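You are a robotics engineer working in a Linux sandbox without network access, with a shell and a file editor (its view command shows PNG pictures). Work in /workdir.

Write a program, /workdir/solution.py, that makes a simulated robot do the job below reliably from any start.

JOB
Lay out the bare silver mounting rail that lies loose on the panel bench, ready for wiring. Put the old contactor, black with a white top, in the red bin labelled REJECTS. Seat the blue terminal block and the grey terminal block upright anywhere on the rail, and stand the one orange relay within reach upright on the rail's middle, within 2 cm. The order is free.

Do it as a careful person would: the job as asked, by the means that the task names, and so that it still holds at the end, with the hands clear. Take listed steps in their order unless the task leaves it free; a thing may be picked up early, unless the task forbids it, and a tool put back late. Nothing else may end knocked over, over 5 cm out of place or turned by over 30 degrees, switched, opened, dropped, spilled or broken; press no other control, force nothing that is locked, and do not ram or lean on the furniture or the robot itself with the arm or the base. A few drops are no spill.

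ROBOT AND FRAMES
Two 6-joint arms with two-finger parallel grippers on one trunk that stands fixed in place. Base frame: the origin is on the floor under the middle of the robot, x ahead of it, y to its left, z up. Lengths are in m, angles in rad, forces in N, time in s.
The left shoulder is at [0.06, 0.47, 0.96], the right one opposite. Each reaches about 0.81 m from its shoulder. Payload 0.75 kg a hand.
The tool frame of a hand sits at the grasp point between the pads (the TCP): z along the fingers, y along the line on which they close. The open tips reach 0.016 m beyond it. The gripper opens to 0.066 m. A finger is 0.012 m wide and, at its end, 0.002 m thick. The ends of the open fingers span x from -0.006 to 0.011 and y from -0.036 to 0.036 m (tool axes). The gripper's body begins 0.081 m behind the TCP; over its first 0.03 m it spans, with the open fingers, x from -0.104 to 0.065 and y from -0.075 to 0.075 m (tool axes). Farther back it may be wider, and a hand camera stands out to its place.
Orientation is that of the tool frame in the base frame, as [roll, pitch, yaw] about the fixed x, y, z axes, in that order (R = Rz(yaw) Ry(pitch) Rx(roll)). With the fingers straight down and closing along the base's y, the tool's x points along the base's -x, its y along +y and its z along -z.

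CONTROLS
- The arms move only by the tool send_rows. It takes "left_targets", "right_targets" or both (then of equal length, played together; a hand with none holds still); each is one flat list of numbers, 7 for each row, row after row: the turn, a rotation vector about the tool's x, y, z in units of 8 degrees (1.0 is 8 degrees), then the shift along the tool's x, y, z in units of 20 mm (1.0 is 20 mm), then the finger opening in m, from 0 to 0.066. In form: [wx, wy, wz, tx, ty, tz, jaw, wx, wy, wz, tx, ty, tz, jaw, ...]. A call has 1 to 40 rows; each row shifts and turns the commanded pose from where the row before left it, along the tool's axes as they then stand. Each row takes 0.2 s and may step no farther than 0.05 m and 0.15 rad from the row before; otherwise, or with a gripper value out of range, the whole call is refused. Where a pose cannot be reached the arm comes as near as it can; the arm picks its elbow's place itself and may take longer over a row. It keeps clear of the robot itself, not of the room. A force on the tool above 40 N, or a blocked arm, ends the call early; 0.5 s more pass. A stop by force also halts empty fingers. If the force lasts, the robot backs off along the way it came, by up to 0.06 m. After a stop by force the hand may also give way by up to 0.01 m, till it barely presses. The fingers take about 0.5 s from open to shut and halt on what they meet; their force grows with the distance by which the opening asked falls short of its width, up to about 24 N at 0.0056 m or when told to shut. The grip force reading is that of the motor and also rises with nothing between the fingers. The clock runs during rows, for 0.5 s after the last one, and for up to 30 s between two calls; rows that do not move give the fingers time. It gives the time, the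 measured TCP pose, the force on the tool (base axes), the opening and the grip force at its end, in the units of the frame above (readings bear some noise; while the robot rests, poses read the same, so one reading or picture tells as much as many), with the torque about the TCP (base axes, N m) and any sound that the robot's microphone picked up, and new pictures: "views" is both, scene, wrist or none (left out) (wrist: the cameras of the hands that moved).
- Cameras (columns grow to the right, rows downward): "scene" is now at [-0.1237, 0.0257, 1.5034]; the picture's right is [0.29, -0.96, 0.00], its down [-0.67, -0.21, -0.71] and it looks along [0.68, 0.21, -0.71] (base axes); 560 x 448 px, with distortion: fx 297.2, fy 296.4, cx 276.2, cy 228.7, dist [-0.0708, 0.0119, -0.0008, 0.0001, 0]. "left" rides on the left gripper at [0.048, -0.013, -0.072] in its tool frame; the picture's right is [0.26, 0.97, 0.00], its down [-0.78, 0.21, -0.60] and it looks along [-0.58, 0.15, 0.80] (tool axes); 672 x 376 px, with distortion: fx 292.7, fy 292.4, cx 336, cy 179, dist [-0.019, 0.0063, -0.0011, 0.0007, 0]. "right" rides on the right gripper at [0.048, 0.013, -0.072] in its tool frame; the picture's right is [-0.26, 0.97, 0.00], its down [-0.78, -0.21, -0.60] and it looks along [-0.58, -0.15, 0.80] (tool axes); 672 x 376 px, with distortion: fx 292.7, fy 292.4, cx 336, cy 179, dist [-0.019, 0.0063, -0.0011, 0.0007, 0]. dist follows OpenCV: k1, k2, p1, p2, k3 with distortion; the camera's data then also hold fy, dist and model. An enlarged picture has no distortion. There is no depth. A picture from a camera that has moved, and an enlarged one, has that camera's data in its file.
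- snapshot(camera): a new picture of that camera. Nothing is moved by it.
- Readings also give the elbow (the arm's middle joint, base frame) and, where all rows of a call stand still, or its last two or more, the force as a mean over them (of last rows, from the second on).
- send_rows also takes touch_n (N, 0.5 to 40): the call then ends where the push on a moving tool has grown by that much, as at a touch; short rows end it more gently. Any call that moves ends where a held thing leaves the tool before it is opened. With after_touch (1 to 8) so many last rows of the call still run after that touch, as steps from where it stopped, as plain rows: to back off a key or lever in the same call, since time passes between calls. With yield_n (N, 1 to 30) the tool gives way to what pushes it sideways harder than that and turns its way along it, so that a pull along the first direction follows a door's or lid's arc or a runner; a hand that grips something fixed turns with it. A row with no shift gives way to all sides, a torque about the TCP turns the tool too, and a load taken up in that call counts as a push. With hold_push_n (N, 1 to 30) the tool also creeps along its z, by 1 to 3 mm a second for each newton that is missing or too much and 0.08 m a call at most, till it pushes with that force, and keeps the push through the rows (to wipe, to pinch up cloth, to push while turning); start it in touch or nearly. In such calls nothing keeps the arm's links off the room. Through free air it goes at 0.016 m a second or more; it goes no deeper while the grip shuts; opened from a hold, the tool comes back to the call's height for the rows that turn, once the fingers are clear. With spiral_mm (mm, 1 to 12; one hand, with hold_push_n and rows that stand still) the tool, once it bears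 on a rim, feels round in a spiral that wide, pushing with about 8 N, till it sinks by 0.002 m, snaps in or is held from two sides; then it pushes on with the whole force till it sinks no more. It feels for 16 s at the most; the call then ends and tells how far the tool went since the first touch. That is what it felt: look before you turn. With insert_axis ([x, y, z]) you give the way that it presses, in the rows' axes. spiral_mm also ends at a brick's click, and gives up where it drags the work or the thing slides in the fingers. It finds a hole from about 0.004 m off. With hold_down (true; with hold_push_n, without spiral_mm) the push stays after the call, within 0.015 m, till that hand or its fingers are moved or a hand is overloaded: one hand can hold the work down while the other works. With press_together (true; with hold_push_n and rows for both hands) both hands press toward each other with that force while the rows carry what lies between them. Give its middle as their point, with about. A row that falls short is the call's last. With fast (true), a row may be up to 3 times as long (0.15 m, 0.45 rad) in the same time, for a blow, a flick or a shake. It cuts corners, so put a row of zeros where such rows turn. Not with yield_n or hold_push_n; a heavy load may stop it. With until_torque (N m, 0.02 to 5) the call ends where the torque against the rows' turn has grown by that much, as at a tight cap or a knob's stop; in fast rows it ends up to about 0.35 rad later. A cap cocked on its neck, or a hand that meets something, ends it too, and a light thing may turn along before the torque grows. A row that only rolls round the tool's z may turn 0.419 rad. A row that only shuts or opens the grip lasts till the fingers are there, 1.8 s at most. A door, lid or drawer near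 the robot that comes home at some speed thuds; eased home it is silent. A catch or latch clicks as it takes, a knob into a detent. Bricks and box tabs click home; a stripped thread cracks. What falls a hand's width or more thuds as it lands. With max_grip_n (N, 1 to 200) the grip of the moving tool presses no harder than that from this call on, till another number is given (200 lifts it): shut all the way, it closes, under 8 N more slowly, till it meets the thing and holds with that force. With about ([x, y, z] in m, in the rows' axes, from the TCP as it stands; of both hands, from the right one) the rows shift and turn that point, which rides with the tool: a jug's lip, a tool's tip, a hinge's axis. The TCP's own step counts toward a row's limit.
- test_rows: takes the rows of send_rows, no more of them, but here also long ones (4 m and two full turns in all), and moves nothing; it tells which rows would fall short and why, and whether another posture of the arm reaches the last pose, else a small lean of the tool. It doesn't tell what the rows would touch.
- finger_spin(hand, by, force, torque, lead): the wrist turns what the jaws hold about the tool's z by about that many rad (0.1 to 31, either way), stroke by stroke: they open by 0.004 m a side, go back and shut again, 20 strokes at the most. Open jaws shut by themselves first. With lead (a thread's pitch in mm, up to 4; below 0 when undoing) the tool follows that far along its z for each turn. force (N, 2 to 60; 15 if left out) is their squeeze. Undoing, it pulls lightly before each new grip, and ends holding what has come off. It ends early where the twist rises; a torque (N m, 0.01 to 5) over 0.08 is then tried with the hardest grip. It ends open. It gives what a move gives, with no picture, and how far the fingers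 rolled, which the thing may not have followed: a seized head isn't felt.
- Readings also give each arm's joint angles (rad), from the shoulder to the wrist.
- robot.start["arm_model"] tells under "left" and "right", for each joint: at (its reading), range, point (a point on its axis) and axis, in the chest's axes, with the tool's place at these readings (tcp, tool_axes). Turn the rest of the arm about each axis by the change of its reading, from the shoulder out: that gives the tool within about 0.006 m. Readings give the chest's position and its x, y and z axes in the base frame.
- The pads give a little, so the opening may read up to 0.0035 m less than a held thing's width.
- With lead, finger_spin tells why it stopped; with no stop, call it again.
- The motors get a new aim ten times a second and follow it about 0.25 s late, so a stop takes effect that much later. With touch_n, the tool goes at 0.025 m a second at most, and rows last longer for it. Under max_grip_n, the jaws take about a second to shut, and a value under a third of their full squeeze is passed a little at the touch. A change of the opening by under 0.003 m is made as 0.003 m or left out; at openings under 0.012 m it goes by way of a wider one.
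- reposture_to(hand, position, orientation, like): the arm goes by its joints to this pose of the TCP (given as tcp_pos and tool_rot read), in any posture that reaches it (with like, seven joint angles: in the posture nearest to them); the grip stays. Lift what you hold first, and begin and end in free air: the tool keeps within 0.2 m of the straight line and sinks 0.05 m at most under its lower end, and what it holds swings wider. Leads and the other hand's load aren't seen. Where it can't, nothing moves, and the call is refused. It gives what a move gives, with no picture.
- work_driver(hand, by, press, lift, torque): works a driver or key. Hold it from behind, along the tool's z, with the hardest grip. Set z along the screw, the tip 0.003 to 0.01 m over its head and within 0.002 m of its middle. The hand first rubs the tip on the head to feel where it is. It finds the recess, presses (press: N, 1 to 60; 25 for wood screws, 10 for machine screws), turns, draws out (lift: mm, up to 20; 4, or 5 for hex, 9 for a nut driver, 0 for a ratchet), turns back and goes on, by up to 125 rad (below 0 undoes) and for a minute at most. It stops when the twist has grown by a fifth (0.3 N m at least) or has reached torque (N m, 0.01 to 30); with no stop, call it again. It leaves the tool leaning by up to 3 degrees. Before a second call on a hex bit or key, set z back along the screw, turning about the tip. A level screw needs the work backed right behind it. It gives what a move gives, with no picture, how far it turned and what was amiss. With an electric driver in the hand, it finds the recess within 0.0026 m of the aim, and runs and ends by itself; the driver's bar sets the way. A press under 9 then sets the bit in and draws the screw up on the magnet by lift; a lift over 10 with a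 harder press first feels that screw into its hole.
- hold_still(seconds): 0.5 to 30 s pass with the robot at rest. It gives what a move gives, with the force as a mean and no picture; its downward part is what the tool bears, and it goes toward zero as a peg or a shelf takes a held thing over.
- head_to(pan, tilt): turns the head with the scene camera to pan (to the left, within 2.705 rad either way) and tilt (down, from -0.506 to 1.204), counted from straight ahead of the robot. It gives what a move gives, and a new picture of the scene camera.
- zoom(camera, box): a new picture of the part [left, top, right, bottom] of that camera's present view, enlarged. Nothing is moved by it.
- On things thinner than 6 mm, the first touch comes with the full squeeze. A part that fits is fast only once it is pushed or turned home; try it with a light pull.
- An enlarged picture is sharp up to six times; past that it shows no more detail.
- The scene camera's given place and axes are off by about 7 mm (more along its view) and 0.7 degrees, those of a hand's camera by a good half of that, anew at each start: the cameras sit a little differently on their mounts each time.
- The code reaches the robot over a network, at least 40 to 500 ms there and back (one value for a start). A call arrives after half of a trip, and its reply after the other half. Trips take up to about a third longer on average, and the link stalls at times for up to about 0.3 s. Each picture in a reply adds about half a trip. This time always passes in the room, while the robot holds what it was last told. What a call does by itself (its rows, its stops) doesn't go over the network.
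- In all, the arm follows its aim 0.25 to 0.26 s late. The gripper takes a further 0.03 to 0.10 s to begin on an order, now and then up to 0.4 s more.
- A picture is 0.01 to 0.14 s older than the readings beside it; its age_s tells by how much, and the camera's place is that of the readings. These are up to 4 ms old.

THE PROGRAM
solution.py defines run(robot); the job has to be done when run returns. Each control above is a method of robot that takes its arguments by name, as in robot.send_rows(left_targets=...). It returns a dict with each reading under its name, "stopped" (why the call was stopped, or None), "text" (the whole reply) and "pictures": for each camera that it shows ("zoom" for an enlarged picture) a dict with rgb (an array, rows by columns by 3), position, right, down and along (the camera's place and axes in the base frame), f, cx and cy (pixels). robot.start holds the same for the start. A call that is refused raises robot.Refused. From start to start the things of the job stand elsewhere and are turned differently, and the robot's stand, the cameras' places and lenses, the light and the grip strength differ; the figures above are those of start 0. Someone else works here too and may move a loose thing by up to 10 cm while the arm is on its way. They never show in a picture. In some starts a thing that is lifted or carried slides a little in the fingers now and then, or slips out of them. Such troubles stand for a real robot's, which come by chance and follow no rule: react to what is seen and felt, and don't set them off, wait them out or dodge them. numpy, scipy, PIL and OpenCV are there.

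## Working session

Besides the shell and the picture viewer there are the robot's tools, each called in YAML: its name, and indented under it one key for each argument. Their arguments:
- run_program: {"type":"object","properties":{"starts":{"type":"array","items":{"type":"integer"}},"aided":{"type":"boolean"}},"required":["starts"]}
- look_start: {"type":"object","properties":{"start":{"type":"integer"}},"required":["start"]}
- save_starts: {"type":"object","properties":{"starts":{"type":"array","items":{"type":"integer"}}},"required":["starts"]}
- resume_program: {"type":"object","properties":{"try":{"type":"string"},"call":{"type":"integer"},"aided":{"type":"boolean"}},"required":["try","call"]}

Start 0 reads:
t: 0.0
left_tcp_pos: [0.2644, 0.1196, 1.1366]
left_tool_rot: [3.133, -0.007, 3.14]
left_force: [0.5, 0.2, -0.3]
left_moment: [-0.06, -0.02, 0.02]
left_width: 0.0661
left_gripper_force: 0.1
left_joint angles: [1.042, 0.222, 0.0, 1.021, 0.003, 1.911, 1.04]
left_elbow: [0.1218, 0.3631, 1.2399]
right_tcp_pos: [0.2678, -0.1117, 1.1163]
right_tool_rot: [-3.133, -0.005, -3.14]
right_force: [-0.2, -0.7, -0.8]
right_moment: [0.01, 0.04, -0.01]
right_width: 0.0661
right_gripper_force: 0.1
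right_joint angles: [1.045, 0.23, 0.0, 1.077, 0.0, 1.843, 1.044]
right_elbow: [0.1241, -0.3601, 1.238]
chest position: [-0.0001, 0.0001, 0.9601]
chest axes: [[1.0, 0.0, 0.0], [0.0, 1.0, 0.0], [0.0, 0.0, 1.0]]
head pan, tilt: [0.298, 0.784]
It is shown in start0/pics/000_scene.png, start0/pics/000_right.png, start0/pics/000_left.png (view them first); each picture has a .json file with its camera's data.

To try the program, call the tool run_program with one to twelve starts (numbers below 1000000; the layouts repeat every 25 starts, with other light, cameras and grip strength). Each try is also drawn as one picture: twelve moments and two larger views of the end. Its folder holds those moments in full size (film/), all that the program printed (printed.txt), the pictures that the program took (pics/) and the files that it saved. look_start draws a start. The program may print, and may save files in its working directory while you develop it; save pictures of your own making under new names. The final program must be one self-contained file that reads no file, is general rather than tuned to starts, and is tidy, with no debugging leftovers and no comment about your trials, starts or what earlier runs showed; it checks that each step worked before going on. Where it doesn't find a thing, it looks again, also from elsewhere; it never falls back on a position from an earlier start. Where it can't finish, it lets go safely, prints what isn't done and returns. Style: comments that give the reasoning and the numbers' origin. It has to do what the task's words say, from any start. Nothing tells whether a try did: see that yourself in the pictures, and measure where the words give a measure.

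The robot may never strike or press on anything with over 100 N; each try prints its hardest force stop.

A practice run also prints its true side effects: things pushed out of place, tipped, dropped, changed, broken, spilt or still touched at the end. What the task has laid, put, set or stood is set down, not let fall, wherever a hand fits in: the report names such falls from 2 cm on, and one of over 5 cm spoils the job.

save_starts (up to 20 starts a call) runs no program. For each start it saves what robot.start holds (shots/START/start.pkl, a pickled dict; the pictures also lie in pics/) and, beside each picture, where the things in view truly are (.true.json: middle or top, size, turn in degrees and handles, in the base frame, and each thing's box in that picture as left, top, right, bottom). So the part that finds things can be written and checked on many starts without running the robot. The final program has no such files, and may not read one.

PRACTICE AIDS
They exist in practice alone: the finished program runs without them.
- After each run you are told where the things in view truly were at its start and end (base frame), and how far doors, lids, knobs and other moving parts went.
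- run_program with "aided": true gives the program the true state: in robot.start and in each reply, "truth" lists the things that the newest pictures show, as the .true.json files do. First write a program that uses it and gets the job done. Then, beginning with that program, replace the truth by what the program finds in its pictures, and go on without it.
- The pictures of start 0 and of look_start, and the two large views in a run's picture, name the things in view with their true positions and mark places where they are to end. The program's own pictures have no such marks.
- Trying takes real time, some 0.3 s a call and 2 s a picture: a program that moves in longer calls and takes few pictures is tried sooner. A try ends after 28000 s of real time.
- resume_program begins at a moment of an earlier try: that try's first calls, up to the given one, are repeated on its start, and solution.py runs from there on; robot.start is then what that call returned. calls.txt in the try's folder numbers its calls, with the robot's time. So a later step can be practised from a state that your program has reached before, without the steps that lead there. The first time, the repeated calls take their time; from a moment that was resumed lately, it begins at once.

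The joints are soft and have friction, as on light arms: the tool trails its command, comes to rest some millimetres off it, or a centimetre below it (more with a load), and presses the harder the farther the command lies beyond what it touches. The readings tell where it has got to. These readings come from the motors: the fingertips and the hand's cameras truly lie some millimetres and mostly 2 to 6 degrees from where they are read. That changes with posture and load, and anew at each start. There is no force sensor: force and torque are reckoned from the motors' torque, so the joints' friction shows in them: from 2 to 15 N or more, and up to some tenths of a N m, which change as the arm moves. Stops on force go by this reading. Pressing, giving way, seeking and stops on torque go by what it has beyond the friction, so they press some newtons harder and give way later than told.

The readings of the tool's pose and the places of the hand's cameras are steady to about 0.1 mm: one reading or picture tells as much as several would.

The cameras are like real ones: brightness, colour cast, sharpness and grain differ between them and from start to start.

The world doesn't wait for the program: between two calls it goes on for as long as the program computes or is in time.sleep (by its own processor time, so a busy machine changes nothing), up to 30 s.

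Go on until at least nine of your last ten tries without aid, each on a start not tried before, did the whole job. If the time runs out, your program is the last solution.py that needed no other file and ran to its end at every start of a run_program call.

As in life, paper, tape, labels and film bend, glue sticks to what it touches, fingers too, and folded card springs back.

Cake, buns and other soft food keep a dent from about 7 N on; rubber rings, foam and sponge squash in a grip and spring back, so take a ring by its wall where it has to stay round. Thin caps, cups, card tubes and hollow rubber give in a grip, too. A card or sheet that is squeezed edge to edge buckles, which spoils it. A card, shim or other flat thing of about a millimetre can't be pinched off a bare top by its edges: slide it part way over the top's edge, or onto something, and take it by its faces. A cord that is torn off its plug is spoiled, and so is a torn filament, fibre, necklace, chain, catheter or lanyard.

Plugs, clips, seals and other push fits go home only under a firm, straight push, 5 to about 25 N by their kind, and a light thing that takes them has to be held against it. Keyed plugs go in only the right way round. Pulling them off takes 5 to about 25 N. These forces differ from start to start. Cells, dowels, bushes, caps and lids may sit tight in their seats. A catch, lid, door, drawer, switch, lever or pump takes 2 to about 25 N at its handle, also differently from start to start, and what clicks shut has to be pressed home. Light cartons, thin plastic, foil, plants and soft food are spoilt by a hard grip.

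```bash
cd /workdir; ls -laR . | head -50; cat start0/pics/*.json; nproc; free -g; python3 -c "import cv2, scipy, numpy; print(cv2.__version__, scipy.__version__, numpy.__version__)"
```

```text
.:
total 16
drwxr-xr-x  4 agent agent 4096 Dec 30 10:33 .
drwxr-xr-x 22 root  root  4096 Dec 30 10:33 ..
drwxr-xr-x  2 agent agent 4096 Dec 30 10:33 pics
drwxr-xr-x  3 agent agent 4096 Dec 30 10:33 start0

./pics:
total 8
drwxr-xr-x 2 agent agent 4096 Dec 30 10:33 .
drwxr-xr-x 4 agent agent 4096 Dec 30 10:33 ..

./start0:
total 12
drwxr-xr-x 3 agent agent 4096 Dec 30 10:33 .
drwxr-xr-x 4 agent agent 4096 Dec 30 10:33 ..
drwxr-xr-x 2 agent agent 4096 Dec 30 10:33 pics

./start0/pics:
total 1060
drwxr-xr-x 2 agent agent   4096 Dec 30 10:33 .
drwxr-xr-x 3 agent agent   4096 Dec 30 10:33 ..
-rw-r--r-- 1 agent agent    275 Jan  1  1970 000_left.json
-rw-r--r-- 1 agent agent 328665 Jan  1  1970 000_left.png
-rw-r--r-- 1 agent agent    278 Jan  1  1970 000_right.json
-rw-r--r-- 1 agent agent 386403 Jan  1  1970 000_right.png
-rw-r--r-- 1 agent agent    278 Jan  1  1970 000_scene.json
-rw-r--r-- 1 agent agent 342372 Jan  1  1970 000_scene.png
{"position": [0.2167, 0.1068, 1.2093], "right": [-0.2552, 0.9669, 0.0104], "down": [0.7794, 0.1992, 0.594], "along": [0.5723, 0.1597, -0.8043], "f": 292.7, "cx": 336.0, "cy": 179.0, "fy": 292.4, "dist": [-0.019, 0.0063, -0.0011, 0.0007, 0], "model": "radial", "age_s": 0.052}{"position": [0.2206, -0.0984, 1.1886], "right": [0.2539, 0.9671, -0.009], "down": [0.7782, -0.1988, 0.5957], "along": [0.5744, -0.1583, -0.8032], "f": 292.7, "cx": 336.0, "cy": 179.0, "fy": 292.4, "dist": [-0.019, 0.0063, -0.0011, 0.0007, 0], "model": "radial", "age_s": 0.029}{"position": [-0.1237, 0.0257, 1.5034], "right": [0.2945, -0.9556, 0.0], "down": [-0.6742, -0.2078, -0.7087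], "along": [0.6772, 0.2087, -0.7055], "f": 297.2, "cx": 276.2, "cy": 228.7, "fy": 296.4, "dist": [-0.0708, 0.0119, -0.0008, 0.0001, 0], "model": "radial", "age_s": 0.018}2
               total        used        free      shared  buff/cache   available
Mem:               3           0           3           0           0           3
Swap:              0           0           0
4.12.0 1.16.1 2.3.5
```

View /workdir/start0/pics/000_scene.png

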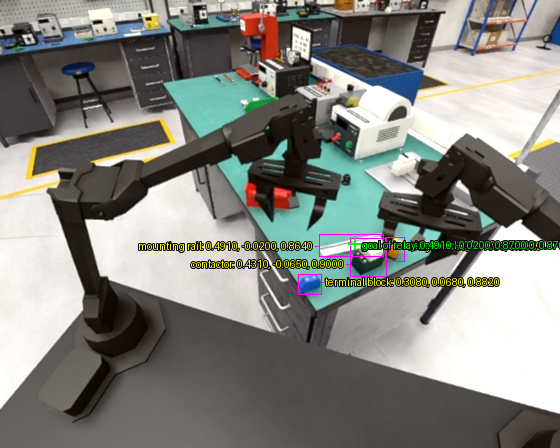

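View /workdir/start0/pics/000_right.png

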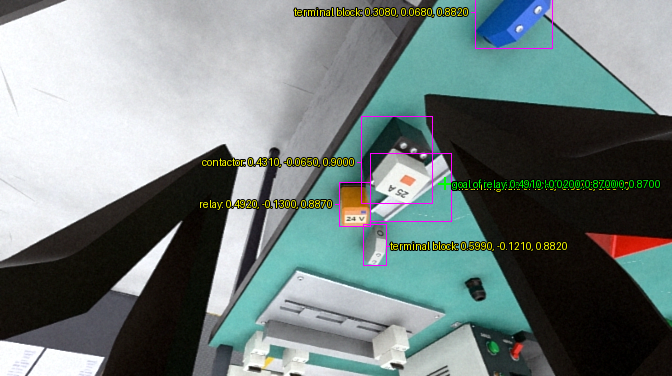

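View /workdir/start0/pics/000_left.png

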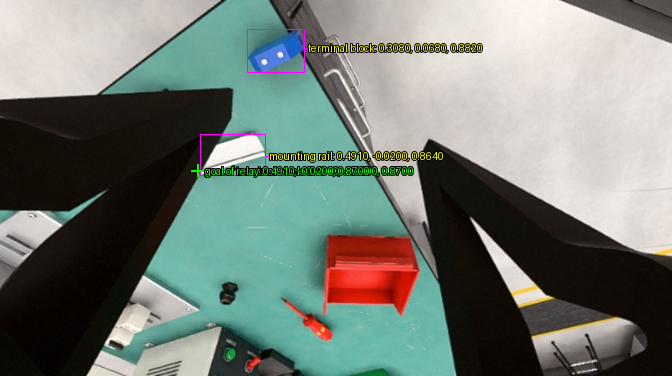

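save_starts:
  starts: [0,1,2,3,4,5,6,7,8,9,10,11,12,13,14,15,16,17,18,19]

```text
shots/0: start.pkl, pics/000_scene.true.json, pics/000_right.true.json, pics/000_left.true.json
shots/1: start.pkl, pics/000_scene.true.json, pics/000_right.true.json, pics/000_left.true.json
shots/2: start.pkl, pics/000_scene.true.json, pics/000_right.true.json, pics/000_left.true.json
shots/3: start.pkl, pics/000_scene.true.json, pics/000_right.true.json, pics/000_left.true.json
shots/4: start.pkl, pics/000_scene.true.json, pics/000_right.true.json, pics/000_left.true.json
shots/5: start.pkl, pics/000_scene.true.json, pics/000_right.true.json, pics/000_left.true.json
shots/6: start.pkl, pics/000_scene.true.json, pics/000_right.true.json, pics/000_left.true.json
shots/7: start.pkl, pics/000_scene.true.json, pics/000_right.true.json, pics/000_left.true.json
shots/8: start.pkl, pics/000_scene.true.json, pics/000_right.true.json, pics/000_left.true.json
shots/9: start.pkl, pics/000_scene.true.json, pics/000_right.true.json, pics/000_left.true.json
shots/10: start.pkl, pics/000_scene.true.json, pics/000_right.true.json, pics/000_left.true.json
shots/11: start.pkl, pics/000_scene.true.json, pics/000_right.true.json, pics/000_left.true.json
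shots/12: start.pkl, pics/000_scene.true.json, pics/000_right.true.json, pics/000_left.true.json
shots/13: start.pkl, pics/000_scene.true.json, pics/000_right.true.json, pics/000_left.true.json
shots/14: start.pkl, pics/000_scene.true.json, pics/000_right.true.json, pics/000_left.true.json
shots/15: start.pkl, pics/000_scene.true.json, pics/000_right.true.json, pics/000_left.true.json
shots/16: start.pkl, pics/000_scene.true.json, pics/000_right.true.json, pics/000_left.true.json
shots/17: start.pkl, pics/000_scene.true.json, pics/000_right.true.json, pics/000_left.true.json
shots/18: start.pkl, pics/000_scene.true.json, pics/000_right.true.json, pics/000_left.true.json
shots/19: start.pkl, pics/000_scene.true.json, pics/000_right.true.json, pics/000_left.true.json
```

look_start:
  start: 1

```text
t: 0.0
left_tcp_pos: [0.2748, 0.0943, 1.1157]
left_tool_rot: [3.131, -0.005, -3.141]
left_force: [-0.3, 0.3, -0.6]
left_moment: [0.01, -0.02, -0.02]
left_width: 0.0661
left_gripper_force: 0.0
left_joint angles: [1.052, 0.311, 0.0, 0.962, 0.0, 1.881, 1.051]
left_elbow: [0.1341, 0.3412, 1.2269]
right_tcp_pos: [0.3018, -0.1859, 1.1164]
right_tool_rot: [-3.131, -0.007, -3.14]
right_force: [-0.4, -0.3, -0.4]
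right_moment: [0.0, 0.01, -0.01]
right_width: 0.0661
right_gripper_force: 0.1
right_joint angles: [0.866, 0.075, 0.0, 1.29, 0.0, 1.789, 0.864]
right_elbow: [0.113, -0.4079, 1.2549]
chest position: [0.0001, -0.0001, 0.9599]
chest axes: [[1.0, 0.0, 0.0], [0.0, 1.0, 0.0], [0.0, 0.0, 1.0]]
head pan, tilt: [0.108, 0.719]
pictures: runs/002_start1/pics/000_scene.png, runs/002_start1/pics/000_right.png, runs/002_start1/pics/000_left.png
```

```bash
cd /workdir; ls; ls shots/0 shots/0/pics; cat shots/0/pics/*.true.json; python3 -c "
import pickle
d=pickle.load(open('shots/0/start.pkl','rb'))
for k,v in d.items():
    if k=='pictures':
        for c,p in v.items(): print(c,{a:(b if a!='rgb' else b.shape) for a,b in p.items()})
    else: print(k,repr(v))
"
```

```text
pics
runs
shots
start0
shots/0:
pics
start.pkl

shots/0/pics:
000_left.json
000_left.png
000_left.true.json
000_right.json
000_right.png
000_right.true.json
000_scene.json
000_scene.png
000_scene.true.json
{"time_s": 0.0, "things": [{"name": "contactor", "centre": [0.431, -0.065, 0.9], "size": [0.045, 0.075, 0.08], "yaw": -135.0, "tilt": 0, "foot_top_z": [0.86, 0.94]}, {"name": "terminal block", "centre": [0.308, 0.068, 0.882], "size": [0.056, 0.016, 0.044], "yaw": 128.0, "tilt": 0, "foot_top_z": [0.86, 0.904], "box": [247, 29, 304, 72]}, {"name": "mounting rail", "centre": [0.491, -0.02, 0.864], "size": [0.2, 0.031, 0.008], "yaw": -56.0, "tilt": 0, "foot_top_z": [0.86, 0.867], "box": [200, 134, 265, 175]}, {"name": "terminal block", "centre": [0.599, -0.121, 0.882], "size": [0.056, 0.016, 0.044], "yaw": 148.0, "tilt": 0, "foot_top_z": [0.86, 0.904]}, {"name": "relay", "centre": [0.492, -0.13, 0.887], "size": [0.036, 0.036, 0.055], "yaw": 74.0, "tilt": 0, "foot_top_z": [0.86, 0.915]}]}{"time_s": 0.0, "things": [{"name":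 "contactor", "centre": [0.431, -0.065, 0.9], "size": [0.045, 0.075, 0.08], "yaw": -135.0, "tilt": 0, "foot_top_z": [0.86, 0.94], "box": [361, 116, 432, 203]}, {"name": "terminal block", "centre": [0.308, 0.068, 0.882], "size": [0.056, 0.016, 0.044], "yaw": 128.0, "tilt": 0, "foot_top_z": [0.86, 0.904], "box": [475, -22, 552, 48]}, {"name": "mounting rail", "centre": [0.491, -0.02, 0.864], "size": [0.2, 0.031, 0.008], "yaw": -56.0, "tilt": 0, "foot_top_z": [0.86, 0.867], "box": [370, 153, 451, 221]}, {"name": "terminal block", "centre": [0.599, -0.121, 0.882], "size": [0.056, 0.016, 0.044], "yaw": 148.0, "tilt": 0, "foot_top_z": [0.86, 0.904], "box": [363, 224, 386, 265]}, {"name": "relay", "centre": [0.492, -0.13, 0.887], "size": [0.036, 0.036, 0.055], "yaw": 74.0, "tilt": 0, "foot_top_z": [0.86, 0.915], "box": [339, 182, 370, 226]}]}{"time_s": 0.0, "things": [{"name": "contactor", "centre": [0.431, -0.065, 0.9], "size": [0.045, 0.075, 0.08], "yaw": -135.0, "tilt": 0, "foot_top_z": [0.86, 0.94], "box": [350, 238, 386, 276]}, {"name": "terminal block", "centre": [0.308, 0.068, 0.882], "size": [0.056, 0.016, 0.044], "yaw": 128.0, "tilt": 0, "foot_top_z": [0.86, 0.904], "box": [298, 274, 321, 294]}, {"name": "mounting rail", "centre": [0.491, -0.02, 0.864], "size": [0.2, 0.031, 0.008], "yaw": -56.0, "tilt": 0, "foot_top_z": [0.86, 0.867], "box": [319, 234, 383, 256]}, {"name": "terminal block", "centre": [0.599, -0.121, 0.882], "size": [0.056, 0.016, 0.044], "yaw": 148.0, "tilt": 0, "foot_top_z": [0.86, 0.904]}, {"name": "relay", "centre": [0.492, -0.13, 0.887], "size": [0.036, 0.036, 0.055], "yaw": 74.0, "tilt": 0, "foot_top_z": [0.86, 0.915], "box": [385, 237, 404, 261]}]}stopped None
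text 't: 0.0\nleft_tcp_pos: [0.2644, 0.1196, 1.1366]\nleft_tool_rot: [3.133, -0.007, 3.14]\nleft_force: [0.5, 0.2, -0.3]\nleft_moment: [-0.06, -0.02, 0.02]\nleft_width: 0.0661\nleft_gripper_force: 0.1\nleft_joint angles: [1.042, 0.222, 0.0, 1.021, 0.003, 1.911, 1.04]\nleft_elbow: [0.1218, 0.3631, 1.2399]\nright_tcp_pos: [0.2678, -0.1117, 1.1163]\nright_tool_rot: [-3.133, -0.005, -3.14]\nright_force: [-0.2, -0.7, -0.8]\nright_moment: [0.01, 0.04, -0.01]\nright_width: 0.0661\nright_gripper_force: 0.1\nright_joint angles: [1.045, 0.23, 0.0, 1.077, 0.0, 1.843, 1.044]\nright_elbow: [0.1241, -0.3601, 1.238]\nchest position: [-0.0001, 0.0001, 0.9601]\nchest axes: [[1.0, 0.0, 0.0], [0.0, 1.0, 0.0], [0.0, 0.0, 1.0]]\nhead pan, tilt: [0.298, 0.784]'
t 0.0
left_tcp_pos [0.2644, 0.1196, 1.1366]
left_tool_rot [3.133, -0.007, 3.14]
left_force [0.5, 0.2, -0.3]
left_moment [-0.06, -0.02, 0.02]
left_width 0.0661
left_gripper_force 0.1
left_joint angles [1.042, 0.222, 0.0, 1.021, 0.003, 1.911, 1.04]
left_elbow [0.1218, 0.3631, 1.2399]
right_tcp_pos [0.2678, -0.1117, 1.1163]
right_tool_rot [-3.133, -0.005, -3.14]
right_force [-0.2, -0.7, -0.8]
right_moment [0.01, 0.04, -0.01]
right_width 0.0661
right_gripper_force 0.1
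right_joint angles [1.045, 0.23, 0.0, 1.077, 0.0, 1.843, 1.044]
right_elbow [0.1241, -0.3601, 1.238]
chest position [-0.0001, 0.0001, 0.9601]
chest axes [[1.0, 0.0, 0.0], [0.0, 1.0, 0.0], [0.0, 0.0, 1.0]]
head pan, tilt [0.298, 0.784]
scene {'position': array([-0.1237,  0.0257,  1.5034]), 'right': array([ 0.2945, -0.9556,  0.    ]), 'down': array([-0.6742, -0.2078, -0.7087]), 'along': array([ 0.6772,  0.2087, -0.7055]), 'f': 297.2, 'cx': 276.2, 'cy': 228.7, 'fy': 296.4, 'dist': array([-0.0708,  0.0119, -0.0008,  0.0001,  0.    ]), 'model': 'radial', 'age_s': 0.018, 'rgb': (448, 560, 3)}
right {'position': array([ 0.2206, -0.0984,  1.1886]), 'right': array([ 0.2539,  0.9671, -0.009 ]), 'down': array([ 0.7782, -0.1988,  0.5957]), 'along': array([ 0.5744, -0.1583, -0.8032]), 'f': 292.7, 'cx': 336.0, 'cy': 179.0, 'fy': 292.4, 'dist': array([-0.019 ,  0.0063, -0.0011,  0.0007,  0.    ]), 'model': 'radial', 'age_s': 0.029, 'rgb': (376, 672, 3)}
left {'position': array([0.2167, 0.1068, 1.2093]), 'right': array([-0.2552,  0.9669,  0.0104]), 'down': array([0.7794, 0.1992, 0.594 ]), 'along': array([ 0.5723,  0.1597, -0.8043]), 'f': 292.7, 'cx': 336.0, 'cy': 179.0, 'fy': 292.4, 'dist': array([-0.019 ,  0.0063, -0.0011,  0.0007,  0.    ]), 'model': 'radial', 'age_s': 0.052, 'rgb': (376, 672, 3)}
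arm_model {'left': {'at': [1.04196, 0.22096, 0.0, 1.02189, 0.00279, 1.91079, 1.04057], 'range': [[-3.05433, 3.05433], [-1.81514, 1.22173], [0.0, 0.0], [0.03491, 3.10669], [-3.05433, 3.05433], [-1.8326, 2.19911], [-3.05433, 3.05433]], 'point': [[0.06, 0.47, -0.048], [0.06, 0.47, 0.0], [0.06, 0.47, 0.0], [0.1225, 0.3631, 0.2797], [0.218, 0.1996, 0.3441], [0.2657, 0.1179, 0.3763], [0.2649, 0.1188, 0.2716]], 'axis': [[0.0, 0.0, -1.0], [0.8634, 0.5045, 0.0], [0.0, 0.0, 0.0], [0.8634, 0.5045, 0.0], [-0.4776, 0.8174, -0.3222], [0.8639, 0.5037, -0.0026], [0.0082, -0.0089, 0.9999]], 'slides': [False, False, False, False, False, False, False], 'tcp': [0.2642, 0.1197, 0.1766], 'tool_axes': [[-1.0, 0.0016, 0.0074], [0.0017, 1.0, 0.0089], [-0.0074, 0.0089, -0.9999]]}, 'right': {'at': [1.04528, 0.23091, 0.0, 1.07757, 0.00052, 1.84359, 1.04336], 'range': [[-3.05433, 3.05433], [-1.81514, 1.22173], [0.0, 0.0], [0.03491, 3.10669], [-3.05433, 3.05433], [-1.8326, 2.19911], [-3.05433, 3.05433]], 'point': [[0.06, -0.47, -0.0481], [0.06, -0.47, 0.0], [0.06, -0.47, 0.0], [0.1235, -0.3604, 0.2784], [0.2204, -0.1933, 0.3302], [0.2689, -0.1098, 0.3562], [0.2683, -0.1107, 0.2514]], 'axis': [[0.0, 0.0, 1.0], [-0.8651, 0.5017, 0.0], [0.0, 0.0, 0.0], [-0.8651, 0.5017, 0.0], [0.4845, 0.8355, 0.2592], [-0.8651, 0.5015, 0.0005], [-0.0058, -0.0089, -0.9999]], 'slides': [False, False, False, False, False, False, False], 'tcp': [0.2678, -0.1116, 0.1564], 'tool_axes': [[-1.0, -0.0012, 0.005], [-0.0012, 1.0, -0.0089], [-0.005, -0.0089, -0.9999]]}}
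```

View /workdir/runs/002_start1/pics/000_scene.png

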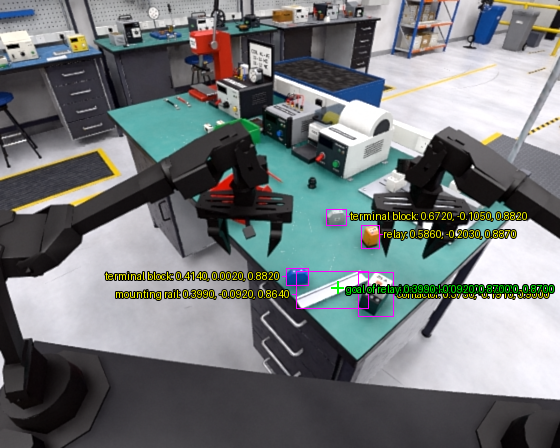

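save_starts:
  starts: [20,21,22,23,24]

```text
shots/20: start.pkl, pics/000_scene.true.json, pics/000_right.true.json, pics/000_left.true.json
shots/21: start.pkl, pics/000_scene.true.json, pics/000_right.true.json, pics/000_left.true.json
shots/22: start.pkl, pics/000_scene.true.json, pics/000_right.true.json, pics/000_left.true.json
shots/23: start.pkl, pics/000_scene.true.json, pics/000_right.true.json, pics/000_left.true.json
shots/24: start.pkl, pics/000_scene.true.json, pics/000_right.true.json, pics/000_left.true.json
```

```bash
cd /workdir; mkdir -p dev; cat > dev/lst.py <<'E'
import json,pickle,numpy as np
for s in range(25):
    th={}
    for c in ['scene','left','right']:
        for t in json.load(open(f'shots/{s}/pics/000_{c}.true.json'))['things']:
            th[(t['name'],tuple(t['centre']))]=t
    d=pickle.load(open(f'shots/{s}/start.pkl','rb'))
    print(s,d['left_tcp_pos'],d['right_tcp_pos'],d['head pan, tilt'],d['chest position'],d['pictures']['scene']['position'])
    for t in th.values(): print('    ',t['name'],t['centre'],t['size'],t['yaw'],t['tilt'],t['foot_top_z'], {k:v for k,v in t.items() if k not in('name','centre','size','yaw','tilt','foot_top_z','box')} or '')
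E
python3 dev/lst.py
python3 - <<'E'
import cv2,numpy as np
for k,(a,b) in enumerate([(0,9),(9,18),(16,25)]):
    ims=[cv2.imread(f'/workdir/shots/{s}/pics/000_scene.png') for s in range(a,b)]
    for i,im in enumerate(ims): cv2.putText(im,str(a+i),(5,25),0,0.8,(0,0,255),2)
    cv2.imwrite(f'/workdir/dev/m{k}.png',np.vstack([np.hstack(ims[i*3:i*3+3]) for i in range(3)]))
E
```

```text
0 [0.2644, 0.1196, 1.1366] [0.2678, -0.1117, 1.1163] [0.298, 0.784] [-0.0001, 0.0001, 0.9601] [-0.1237  0.0257  1.5034]
     contactor [0.431, -0.065, 0.9] [0.045, 0.075, 0.08] -135.0 0 [0.86, 0.94] 
     terminal block [0.308, 0.068, 0.882] [0.056, 0.016, 0.044] 128.0 0 [0.86, 0.904] 
     mounting rail [0.491, -0.02, 0.864] [0.2, 0.031, 0.008] -56.0 0 [0.86, 0.867] 
     terminal block [0.599, -0.121, 0.882] [0.056, 0.016, 0.044] 148.0 0 [0.86, 0.904] 
     relay [0.492, -0.13, 0.887] [0.036, 0.036, 0.055] 74.0 0 [0.86, 0.915] 
1 [0.2748, 0.0943, 1.1157] [0.3018, -0.1859, 1.1164] [0.108, 0.719] [0.0001, -0.0001, 0.9599] [-0.1172  0.0096  1.5091]
     contactor [0.373, -0.191, 0.9] [0.045, 0.075, 0.08] -124.0 0 [0.86, 0.94] 
     terminal block [0.414, 0.002, 0.882] [0.056, 0.016, 0.044] 103.0 0 [0.86, 0.904] 
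     mounting rail [0.399, -0.092, 0.864] [0.2, 0.031, 0.008] 123.0 0 [0.86, 0.867] 
     terminal block [0.672, -0.105, 0.882] [0.056, 0.016, 0.044] -73.0 0 [0.86, 0.904] 
     relay [0.586, -0.203, 0.887] [0.036, 0.036, 0.055] 116.0 0 [0.86, 0.915] 
2 [0.2824, 0.0688, 1.1163] [0.3082, -0.1755, 1.1162] [-0.059, 0.88] [-0.0001, -0.0001, 0.9601] [-0.1201 -0.0052  1.4889]
     contactor [0.571, -0.023, 0.9] [0.045, 0.075, 0.08] 118.0 0 [0.86, 0.94] 
     terminal block [0.332, -0.054, 0.882] [0.056, 0.016, 0.044] 38.0 0 [0.86, 0.904] 
     mounting rail [0.465, 0.008, 0.864] [0.2, 0.031, 0.008] 43.0 0 [0.86, 0.867] 
     terminal block [0.693, -0.199, 0.882] [0.056, 0.016, 0.044] -169.0 0 [0.86, 0.904] 
     relay [0.611, -0.267, 0.887] [0.036, 0.036, 0.055] -111.0 0 [0.86, 0.915] Traceback (most recent call last):
  File "/workdir/dev/lst.py", line 6, in <module>
    th[(t['name'],tuple(t['centre']))]=t
                        ~^^^^^^^^^^
KeyError: 'centre'
```

View /workdir/dev/m0.png

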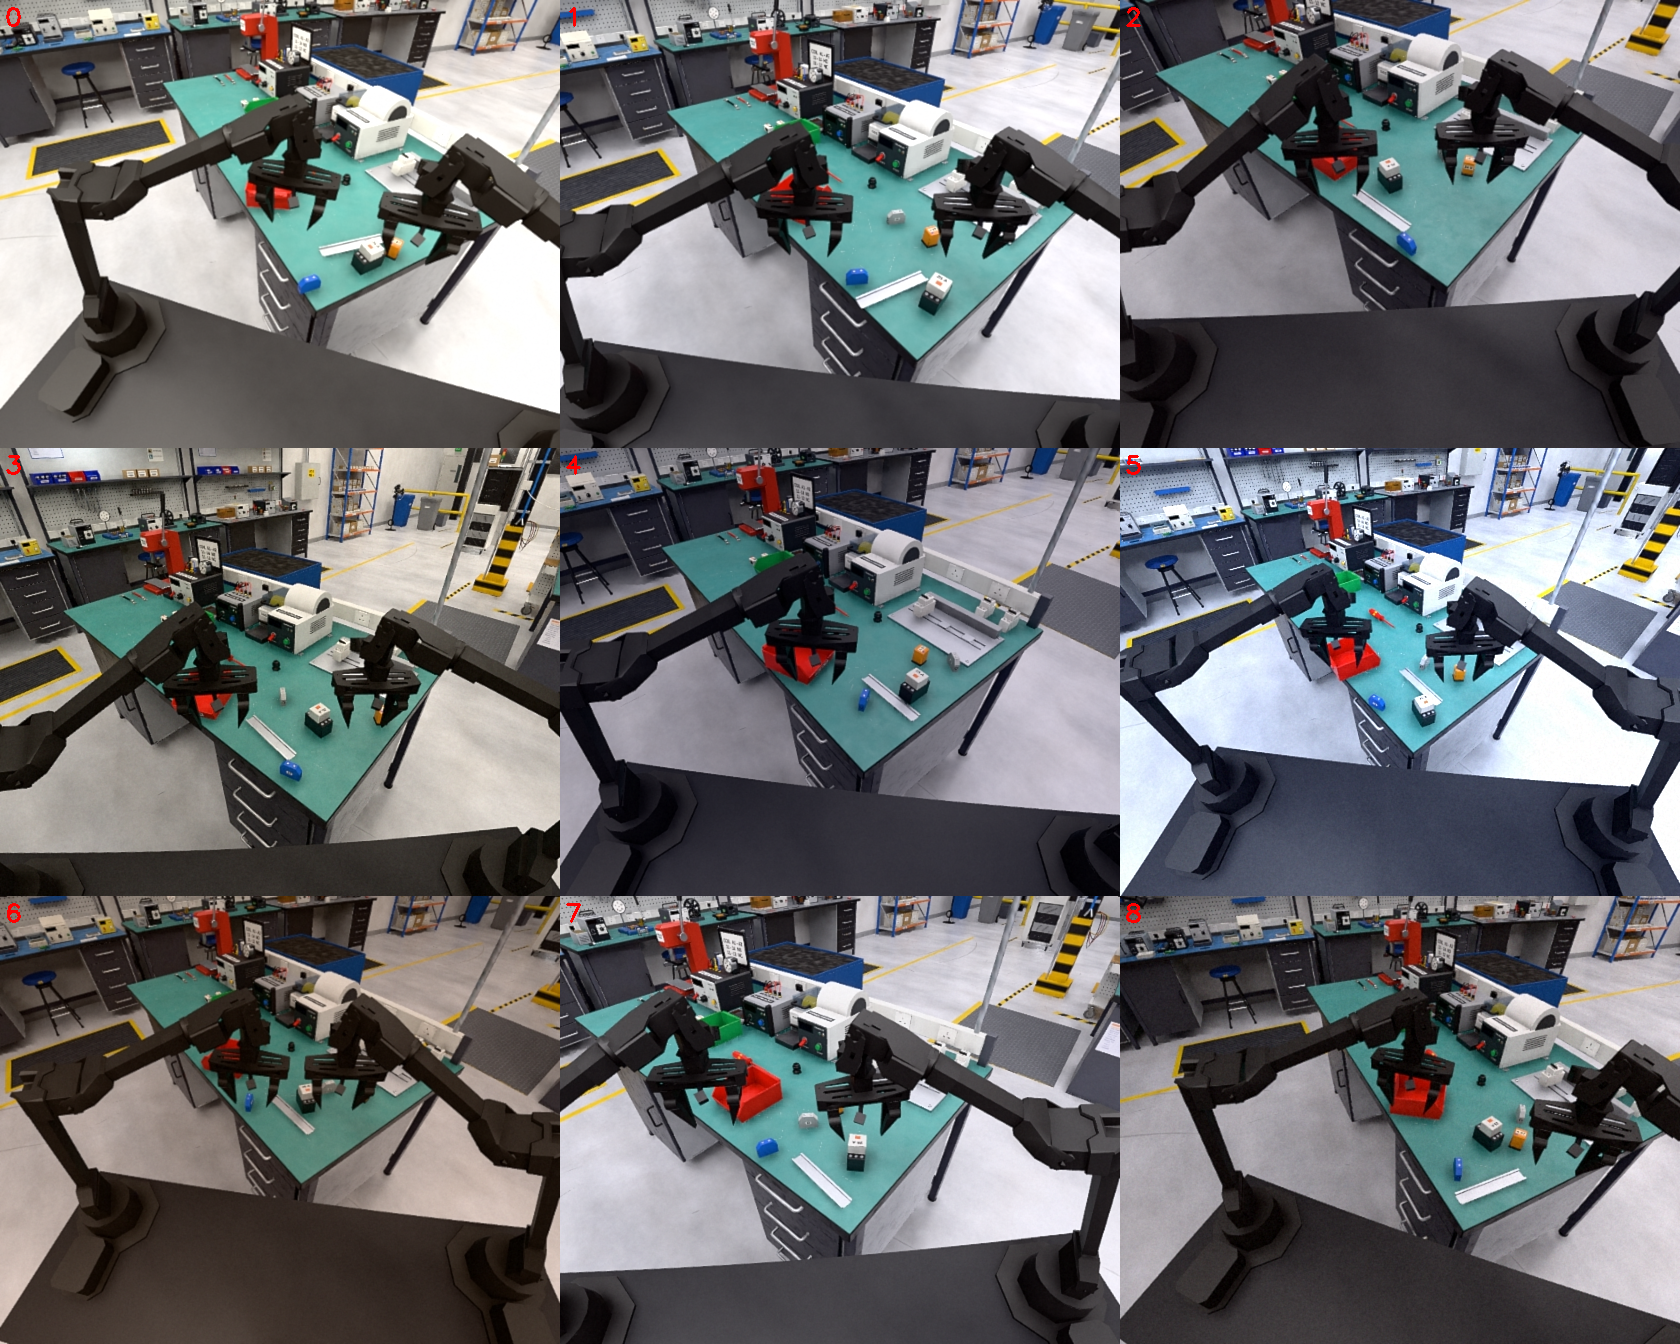

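```bash
cd /workdir; cat > dev/lst.py <<'E'
import json,pickle,numpy as np
for s in range(25):
    th={}
    for c in ['scene','left','right']:
        for t in json.load(open(f'shots/{s}/pics/000_{c}.true.json'))['things']:
            th[(t['name'],tuple(t.get('centre',t.get('top',()))))]=t
    d=pickle.load(open(f'shots/{s}/start.pkl','rb'))
    print(s,d['left_tcp_pos'],d['right_tcp_pos'],d['head pan, tilt'])
    for t in th.values(): print('    ',t['name'][:9],t.get('centre'),t.get('yaw'),t.get('tilt') or '', {k:v for k,v in t.items() if k not in('name','centre','yaw','tilt','box') and 'centre' not in t} or '')
E
python3 dev/lst.py
```

```text
0 [0.2644, 0.1196, 1.1366] [0.2678, -0.1117, 1.1163] [0.298, 0.784]
     contactor [0.431, -0.065, 0.9] -135.0  
     terminal  [0.308, 0.068, 0.882] 128.0  
     mounting  [0.491, -0.02, 0.864] -56.0  
     terminal  [0.599, -0.121, 0.882] 148.0  
     relay [0.492, -0.13, 0.887] 74.0  
1 [0.2748, 0.0943, 1.1157] [0.3018, -0.1859, 1.1164] [0.108, 0.719]
     contactor [0.373, -0.191, 0.9] -124.0  
     terminal  [0.414, 0.002, 0.882] 103.0  
     mounting  [0.399, -0.092, 0.864] 123.0  
     terminal  [0.672, -0.105, 0.882] -73.0  
     relay [0.586, -0.203, 0.887] 116.0  
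2 [0.2824, 0.0688, 1.1163] [0.3082, -0.1755, 1.1162] [-0.059, 0.88]
     contactor [0.571, -0.023, 0.9] 118.0  
     terminal  [0.332, -0.054, 0.882] 38.0  
     mounting  [0.465, 0.008, 0.864] 43.0  
     terminal  [0.693, -0.199, 0.882] -169.0  
     relay [0.611, -0.267, 0.887] -111.0  
3 [0.279, 0.0808, 1.139] [0.2873, -0.2073, 1.1166] [-0.065, 0.628]
     contactor [0.508, -0.169, 0.9] 124.0  
     rejects b None -110.0  {'top': [0.662, 0.187, 0.863], 'size': [0.135, 0.148]}
     terminal  [0.346, -0.071, 0.882] -121.0  
     mounting  [0.481, -0.021, 0.864] -144.0  
     terminal  [0.643, -0.071, 0.882] -178.0  
     relay [0.525, -0.371, 0.887] 88.0  
4 [0.2685, 0.1098, 1.1158] [0.2993, -0.7466, 1.1043] [0.136, 0.785]
     contactor [0.471, -0.124, 0.9] -135.0  
     rejects b None -24.0  {'top': [0.573, 0.229, 0.863], 'size': [0.135, 0.148]}
     terminal  [0.421, 0.013, 0.882] -13.0  
     mounting  [0.453, -0.056, 0.864] -135.0  
     terminal  [0.608, -0.256, 0.882] -168.0  
     relay [0.616, -0.152, 0.887] 142.0  
     picking b [0.573, 0.23, 0.895] -24.0  
5 [0.3035, 0.183, 1.1166] [0.2754, -0.0894, 1.1159] [0.119, 0.784]
     contactor [0.344, -0.022, 0.9] -61.0  
     rejects b None 37.0  {'top': [0.573, 0.261, 0.863], 'size': [0.135, 0.148]}
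     terminal  [0.369, 0.129, 0.882] -117.0  
     mounting  [0.472, -0.006, 0.864] 42.0  
     terminal  [0.582, -0.021, 0.882] -26.0  
     relay [0.526, -0.143, 0.887] -174.0  
     picking b [0.573, 0.261, 0.895] 37.0  
6 [0.2621, 0.1243, 1.1162] [0.2836, -0.061, 1.1158] [0.157, 0.866]
     contactor [0.515, 0.014, 0.9] -67.0  
     terminal  [0.487, 0.203, 0.882] 1.0  
     mounting  [0.467, 0.057, 0.864] -135.0  
     terminal  [0.602, -0.063, 0.882] -63.0  
     relay [0.579, -0.187, 0.887] 59.0  
7 [0.3093, 0.1727, 1.1409] [0.2745, -0.0924, 1.1155] [-0.077, 0.742]
     contactor [0.426, -0.112, 0.9] 79.0  
     rejects b None -137.0  {'top': [0.71, 0.202, 0.863], 'size': [0.135, 0.148]}
     terminal  [0.474, 0.125, 0.882] 113.0  
     mounting  [0.37, -0.013, 0.864] 36.0  
     terminal  [0.574, 0.011, 0.882] -90.0  
     relay [0.629, -0.076, 0.887] -63.0  
8 [0.3102, 0.1717, 1.1163] [0.2626, -0.1226, 1.1162] [0.361, 0.766]
     contactor [0.515, -0.007, 0.9] 146.0  
     terminal  [0.373, 0.052, 0.882] 16.0  
     mounting  [0.359, -0.043, 0.864] 133.0  
     terminal  [0.659, -0.093, 0.882] 7.0  
     relay [0.53, -0.092, 0.887] 81.0  
     picking b [0.616, 0.241, 0.895] 9.0  
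9 [0.2681, 0.1111, 1.116] [0.3127, -0.1676, 1.1169] [-0.168, 0.815]
     contactor [0.463, -0.117, 0.9] -135.0  
     rejects b None -40.0  {'top': [0.703, 0.221, 0.863], 'size': [0.135, 0.148]}
     terminal  [0.272, -0.018, 0.882] -90.0  
     mounting  [0.501, 0.05, 0.864] -29.0  
     terminal  [0.48, -0.032, 0.882] -64.0  
     relay [0.575, -0.24, 0.887] -6.0  
10 [0.2649, 0.1196, 1.1161] [0.2676, -0.111, 1.1159] [-0.003, 0.651]
     contactor [0.511, -0.144, 0.9] -153.0  
     terminal  [0.518, 0.204, 0.882] 97.0  
     mounting  [0.41, -0.018, 0.864] -15.0  
     terminal  [0.62, 0.101, 0.882] 99.0  
     relay [0.536, -0.24, 0.887] 6.0  
11 [0.2766, 0.0865, 1.1162] [0.2756, -0.0896, 1.1163] [-0.129, 0.878]
     contactor [0.399, -0.082, 0.9] 9.0  
     rejects b None -34.0  {'top': [0.636, 0.279, 0.863], 'size': [0.135, 0.148]}
     terminal  [0.356, -0.002, 0.882] -138.0  
     mounting  [0.339, 0.05, 0.864] 51.0  
     terminal  [0.608, -0.03, 0.882] 173.0  
     relay [0.583, -0.218, 0.887] 115.0  
12 [0.334, 0.4539, 1.1179] [0.3009, -0.4698, 1.1584] [0.506, 0.862]
     contactor [0.52, 0.302, 0.9] 3.0  
     rejects b None -108.0  {'top': [0.347, 0.533, 0.863], 'size': [0.135, 0.148]}
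     terminal  [0.317, 0.191, 0.882] -169.0  
     mounting  [0.39, 0.272, 0.864] -90.0  
     terminal  [0.548, 0.414, 0.882] -40.0  
     relay [0.609, 0.322, 0.887] -102.0  
     picking b [0.348, 0.532, 0.895] -108.0  
     cable gla [0.63, 0.572, 0.878] -90.0  
13 [0.2765, 0.0891, 1.1161] [0.2588, -0.1312, 1.1166] [-0.136, 0.873]
     contactor [0.424, -0.146, 0.9] 154.0  
     terminal  [0.374, 0.023, 0.882] -93.0  
     mounting  [0.433, -0.037, 0.864] -135.0  
     terminal  [0.58, -0.09, 0.882] -34.0  
     relay [0.525, -0.109, 0.887] 36.0  
     picking b [0.584, 0.225, 0.895] 45.0  
14 [0.2711, 0.1042, 1.1154] [0.2729, -0.0987, 1.1161] [0.003, 0.775]
     contactor [0.353, -0.084, 0.9] 76.0  
     rejects b None 61.0  {'top': [0.671, 0.136, 0.863], 'size': [0.135, 0.148]}
     terminal  [0.388, 0.156, 0.882] -130.0  
     mounting  [0.462, 0.012, 0.864] 128.0  
     terminal  [0.581, 0.017, 0.882] 28.0  
     relay [0.542, -0.119, 0.887] -115.0  
15 [0.2897, 0.2037, 1.1174] [0.3584, -0.6818, 1.1033] [0.166, 0.66]
     contactor [0.608, -0.075, 0.9] -107.0  
     terminal  [0.44, 0.147, 0.882] 116.0  
     mounting  [0.453, 0.018, 0.864] 155.0  
     terminal  [0.641, 0.12, 0.882] 88.0  
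     relay [0.553, -0.139, 0.887] -53.0  
16 [0.2707, 0.1058, 1.1165] [0.2707, -0.1042, 1.1159] [0.229, 0.572]
     contactor [0.467, -0.032, 0.9] -136.0  
     terminal  [0.455, 0.074, 0.882] -18.0  
     mounting  [0.595, 0.131, 0.864] -47.0  
     terminal  [0.66, -0.035, 0.882] 154.0  
     relay [0.532, -0.162, 0.887] 23.0  
17 [0.2757, 0.0915, 1.1156] [0.2589, -0.1315, 1.1165] [-0.037, 0.862]
     contactor [0.499, -0.059, 0.9] -41.0  
     rejects b None -76.0  {'top': [0.653, 0.189, 0.863], 'size': [0.135, 0.148]}
     terminal  [0.496, 0.121, 0.882] -52.0  
     mounting  [0.479, 0.013, 0.864] -136.0  
     terminal  [0.629, -0.047, 0.882] -61.0  
     relay [0.71, -0.148, 0.887] -162.0  
18 [0.2717, 0.1027, 1.1163] [0.2897, -0.204, 1.117] [-0.126, 0.855]
     contactor [0.442, -0.168, 0.9] 49.0  
     rejects b None -46.0  {'top': [0.578, 0.185, 0.863], 'size': [0.135, 0.148]}
     terminal  [0.475, 0.068, 0.882] 30.0  
     mounting  [0.334, -0.034, 0.864] -22.0  
     terminal  [0.587, -0.249, 0.882] -38.0  
     relay [0.644, -0.179, 0.887] 33.0  
     picking b [0.578, 0.185, 0.895] -46.0  
19 [0.2724, 0.1002, 1.1389] [0.2669, -0.1148, 1.1161] [-0.026, 0.883]
     contactor [0.523, -0.081, 0.9] -69.0  
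     terminal  [0.357, -0.019, 0.882] -132.0  
     mounting  [0.482, -0.01, 0.864] 36.0  
     terminal  [0.574, -0.01, 0.882] -163.0  
     relay [0.536, -0.202, 0.887] 178.0  
20 [0.2823, 0.0673, 1.1154] [0.3015, -0.1857, 1.1166] [-0.243, 0.55]
     contactor [0.612, -0.177, 0.9] 147.0  
     terminal  [0.594, 0.082, 0.882] -32.0  
     mounting  [0.511, -0.024, 0.864] -134.0  
     terminal  [0.637, 0.005, 0.882] -12.0  
     relay [0.535, -0.322, 0.887] -114.0  
21 [0.2977, 0.1923, 1.1165] [0.2756, -0.0907, 1.1164] [-0.012, 0.904]
     contactor [0.468, 0.001, 0.9] 94.0  
     terminal  [0.358, 0.033, 0.882] -35.0  
     mounting  [0.486, 0.165, 0.864] -28.0  
     terminal  [0.665, 0.062, 0.882] -43.0  
     relay [0.62, -0.134, 0.887] -76.0  
22 [0.2712, 0.1051, 1.1439] [0.2621, -0.1232, 1.1172] [-0.017, 0.668]
     contactor [0.5, -0.035, 0.9] -152.0  
     rejects b None -72.0  {'top': [0.705, 0.298, 0.863], 'size': [0.135, 0.148]}
     terminal  [0.395, 0.08, 0.882] 158.0  
     mounting  [0.442, 0.032, 0.864] -135.0  
     terminal  [0.62, -0.153, 0.882] 150.0  
     relay [0.541, -0.233, 0.887] 112.0  
23 [0.2822, 0.0688, 1.1146] [0.2654, -0.117, 1.1168] [0.211, 0.827]
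     contactor [0.385, -0.021, 0.9] 104.0  
     rejects b None 47.0  {'top': [0.616, 0.115, 0.863], 'size': [0.135, 0.148]}
     terminal  [0.248, -0.016, 0.882] -65.0  
     mounting  [0.462, 0.03, 0.864] -37.0  
     terminal  [0.411, -0.111, 0.882] -79.0  
     relay [0.555, -0.177, 0.887] -84.0  
     picking b [0.615, 0.116, 0.895] 47.0  
24 [0.28, 0.0783, 1.1162] [0.3126, -0.1679, 1.1168] [-0.183, 0.944]
     contactor [0.441, -0.175, 0.9] 116.0  
     rejects b None 57.0  {'top': [0.463, 0.129, 0.863], 'size': [0.135, 0.148]}
     terminal  [0.409, -0.029, 0.882] -8.0  
     mounting  [0.46, -0.064, 0.864] -135.0  
     terminal  [0.601, -0.112, 0.882] -27.0  
     relay [0.52, -0.19, 0.887] -38.0  
     picking b [0.462, 0.129, 0.895] 57.0  
```

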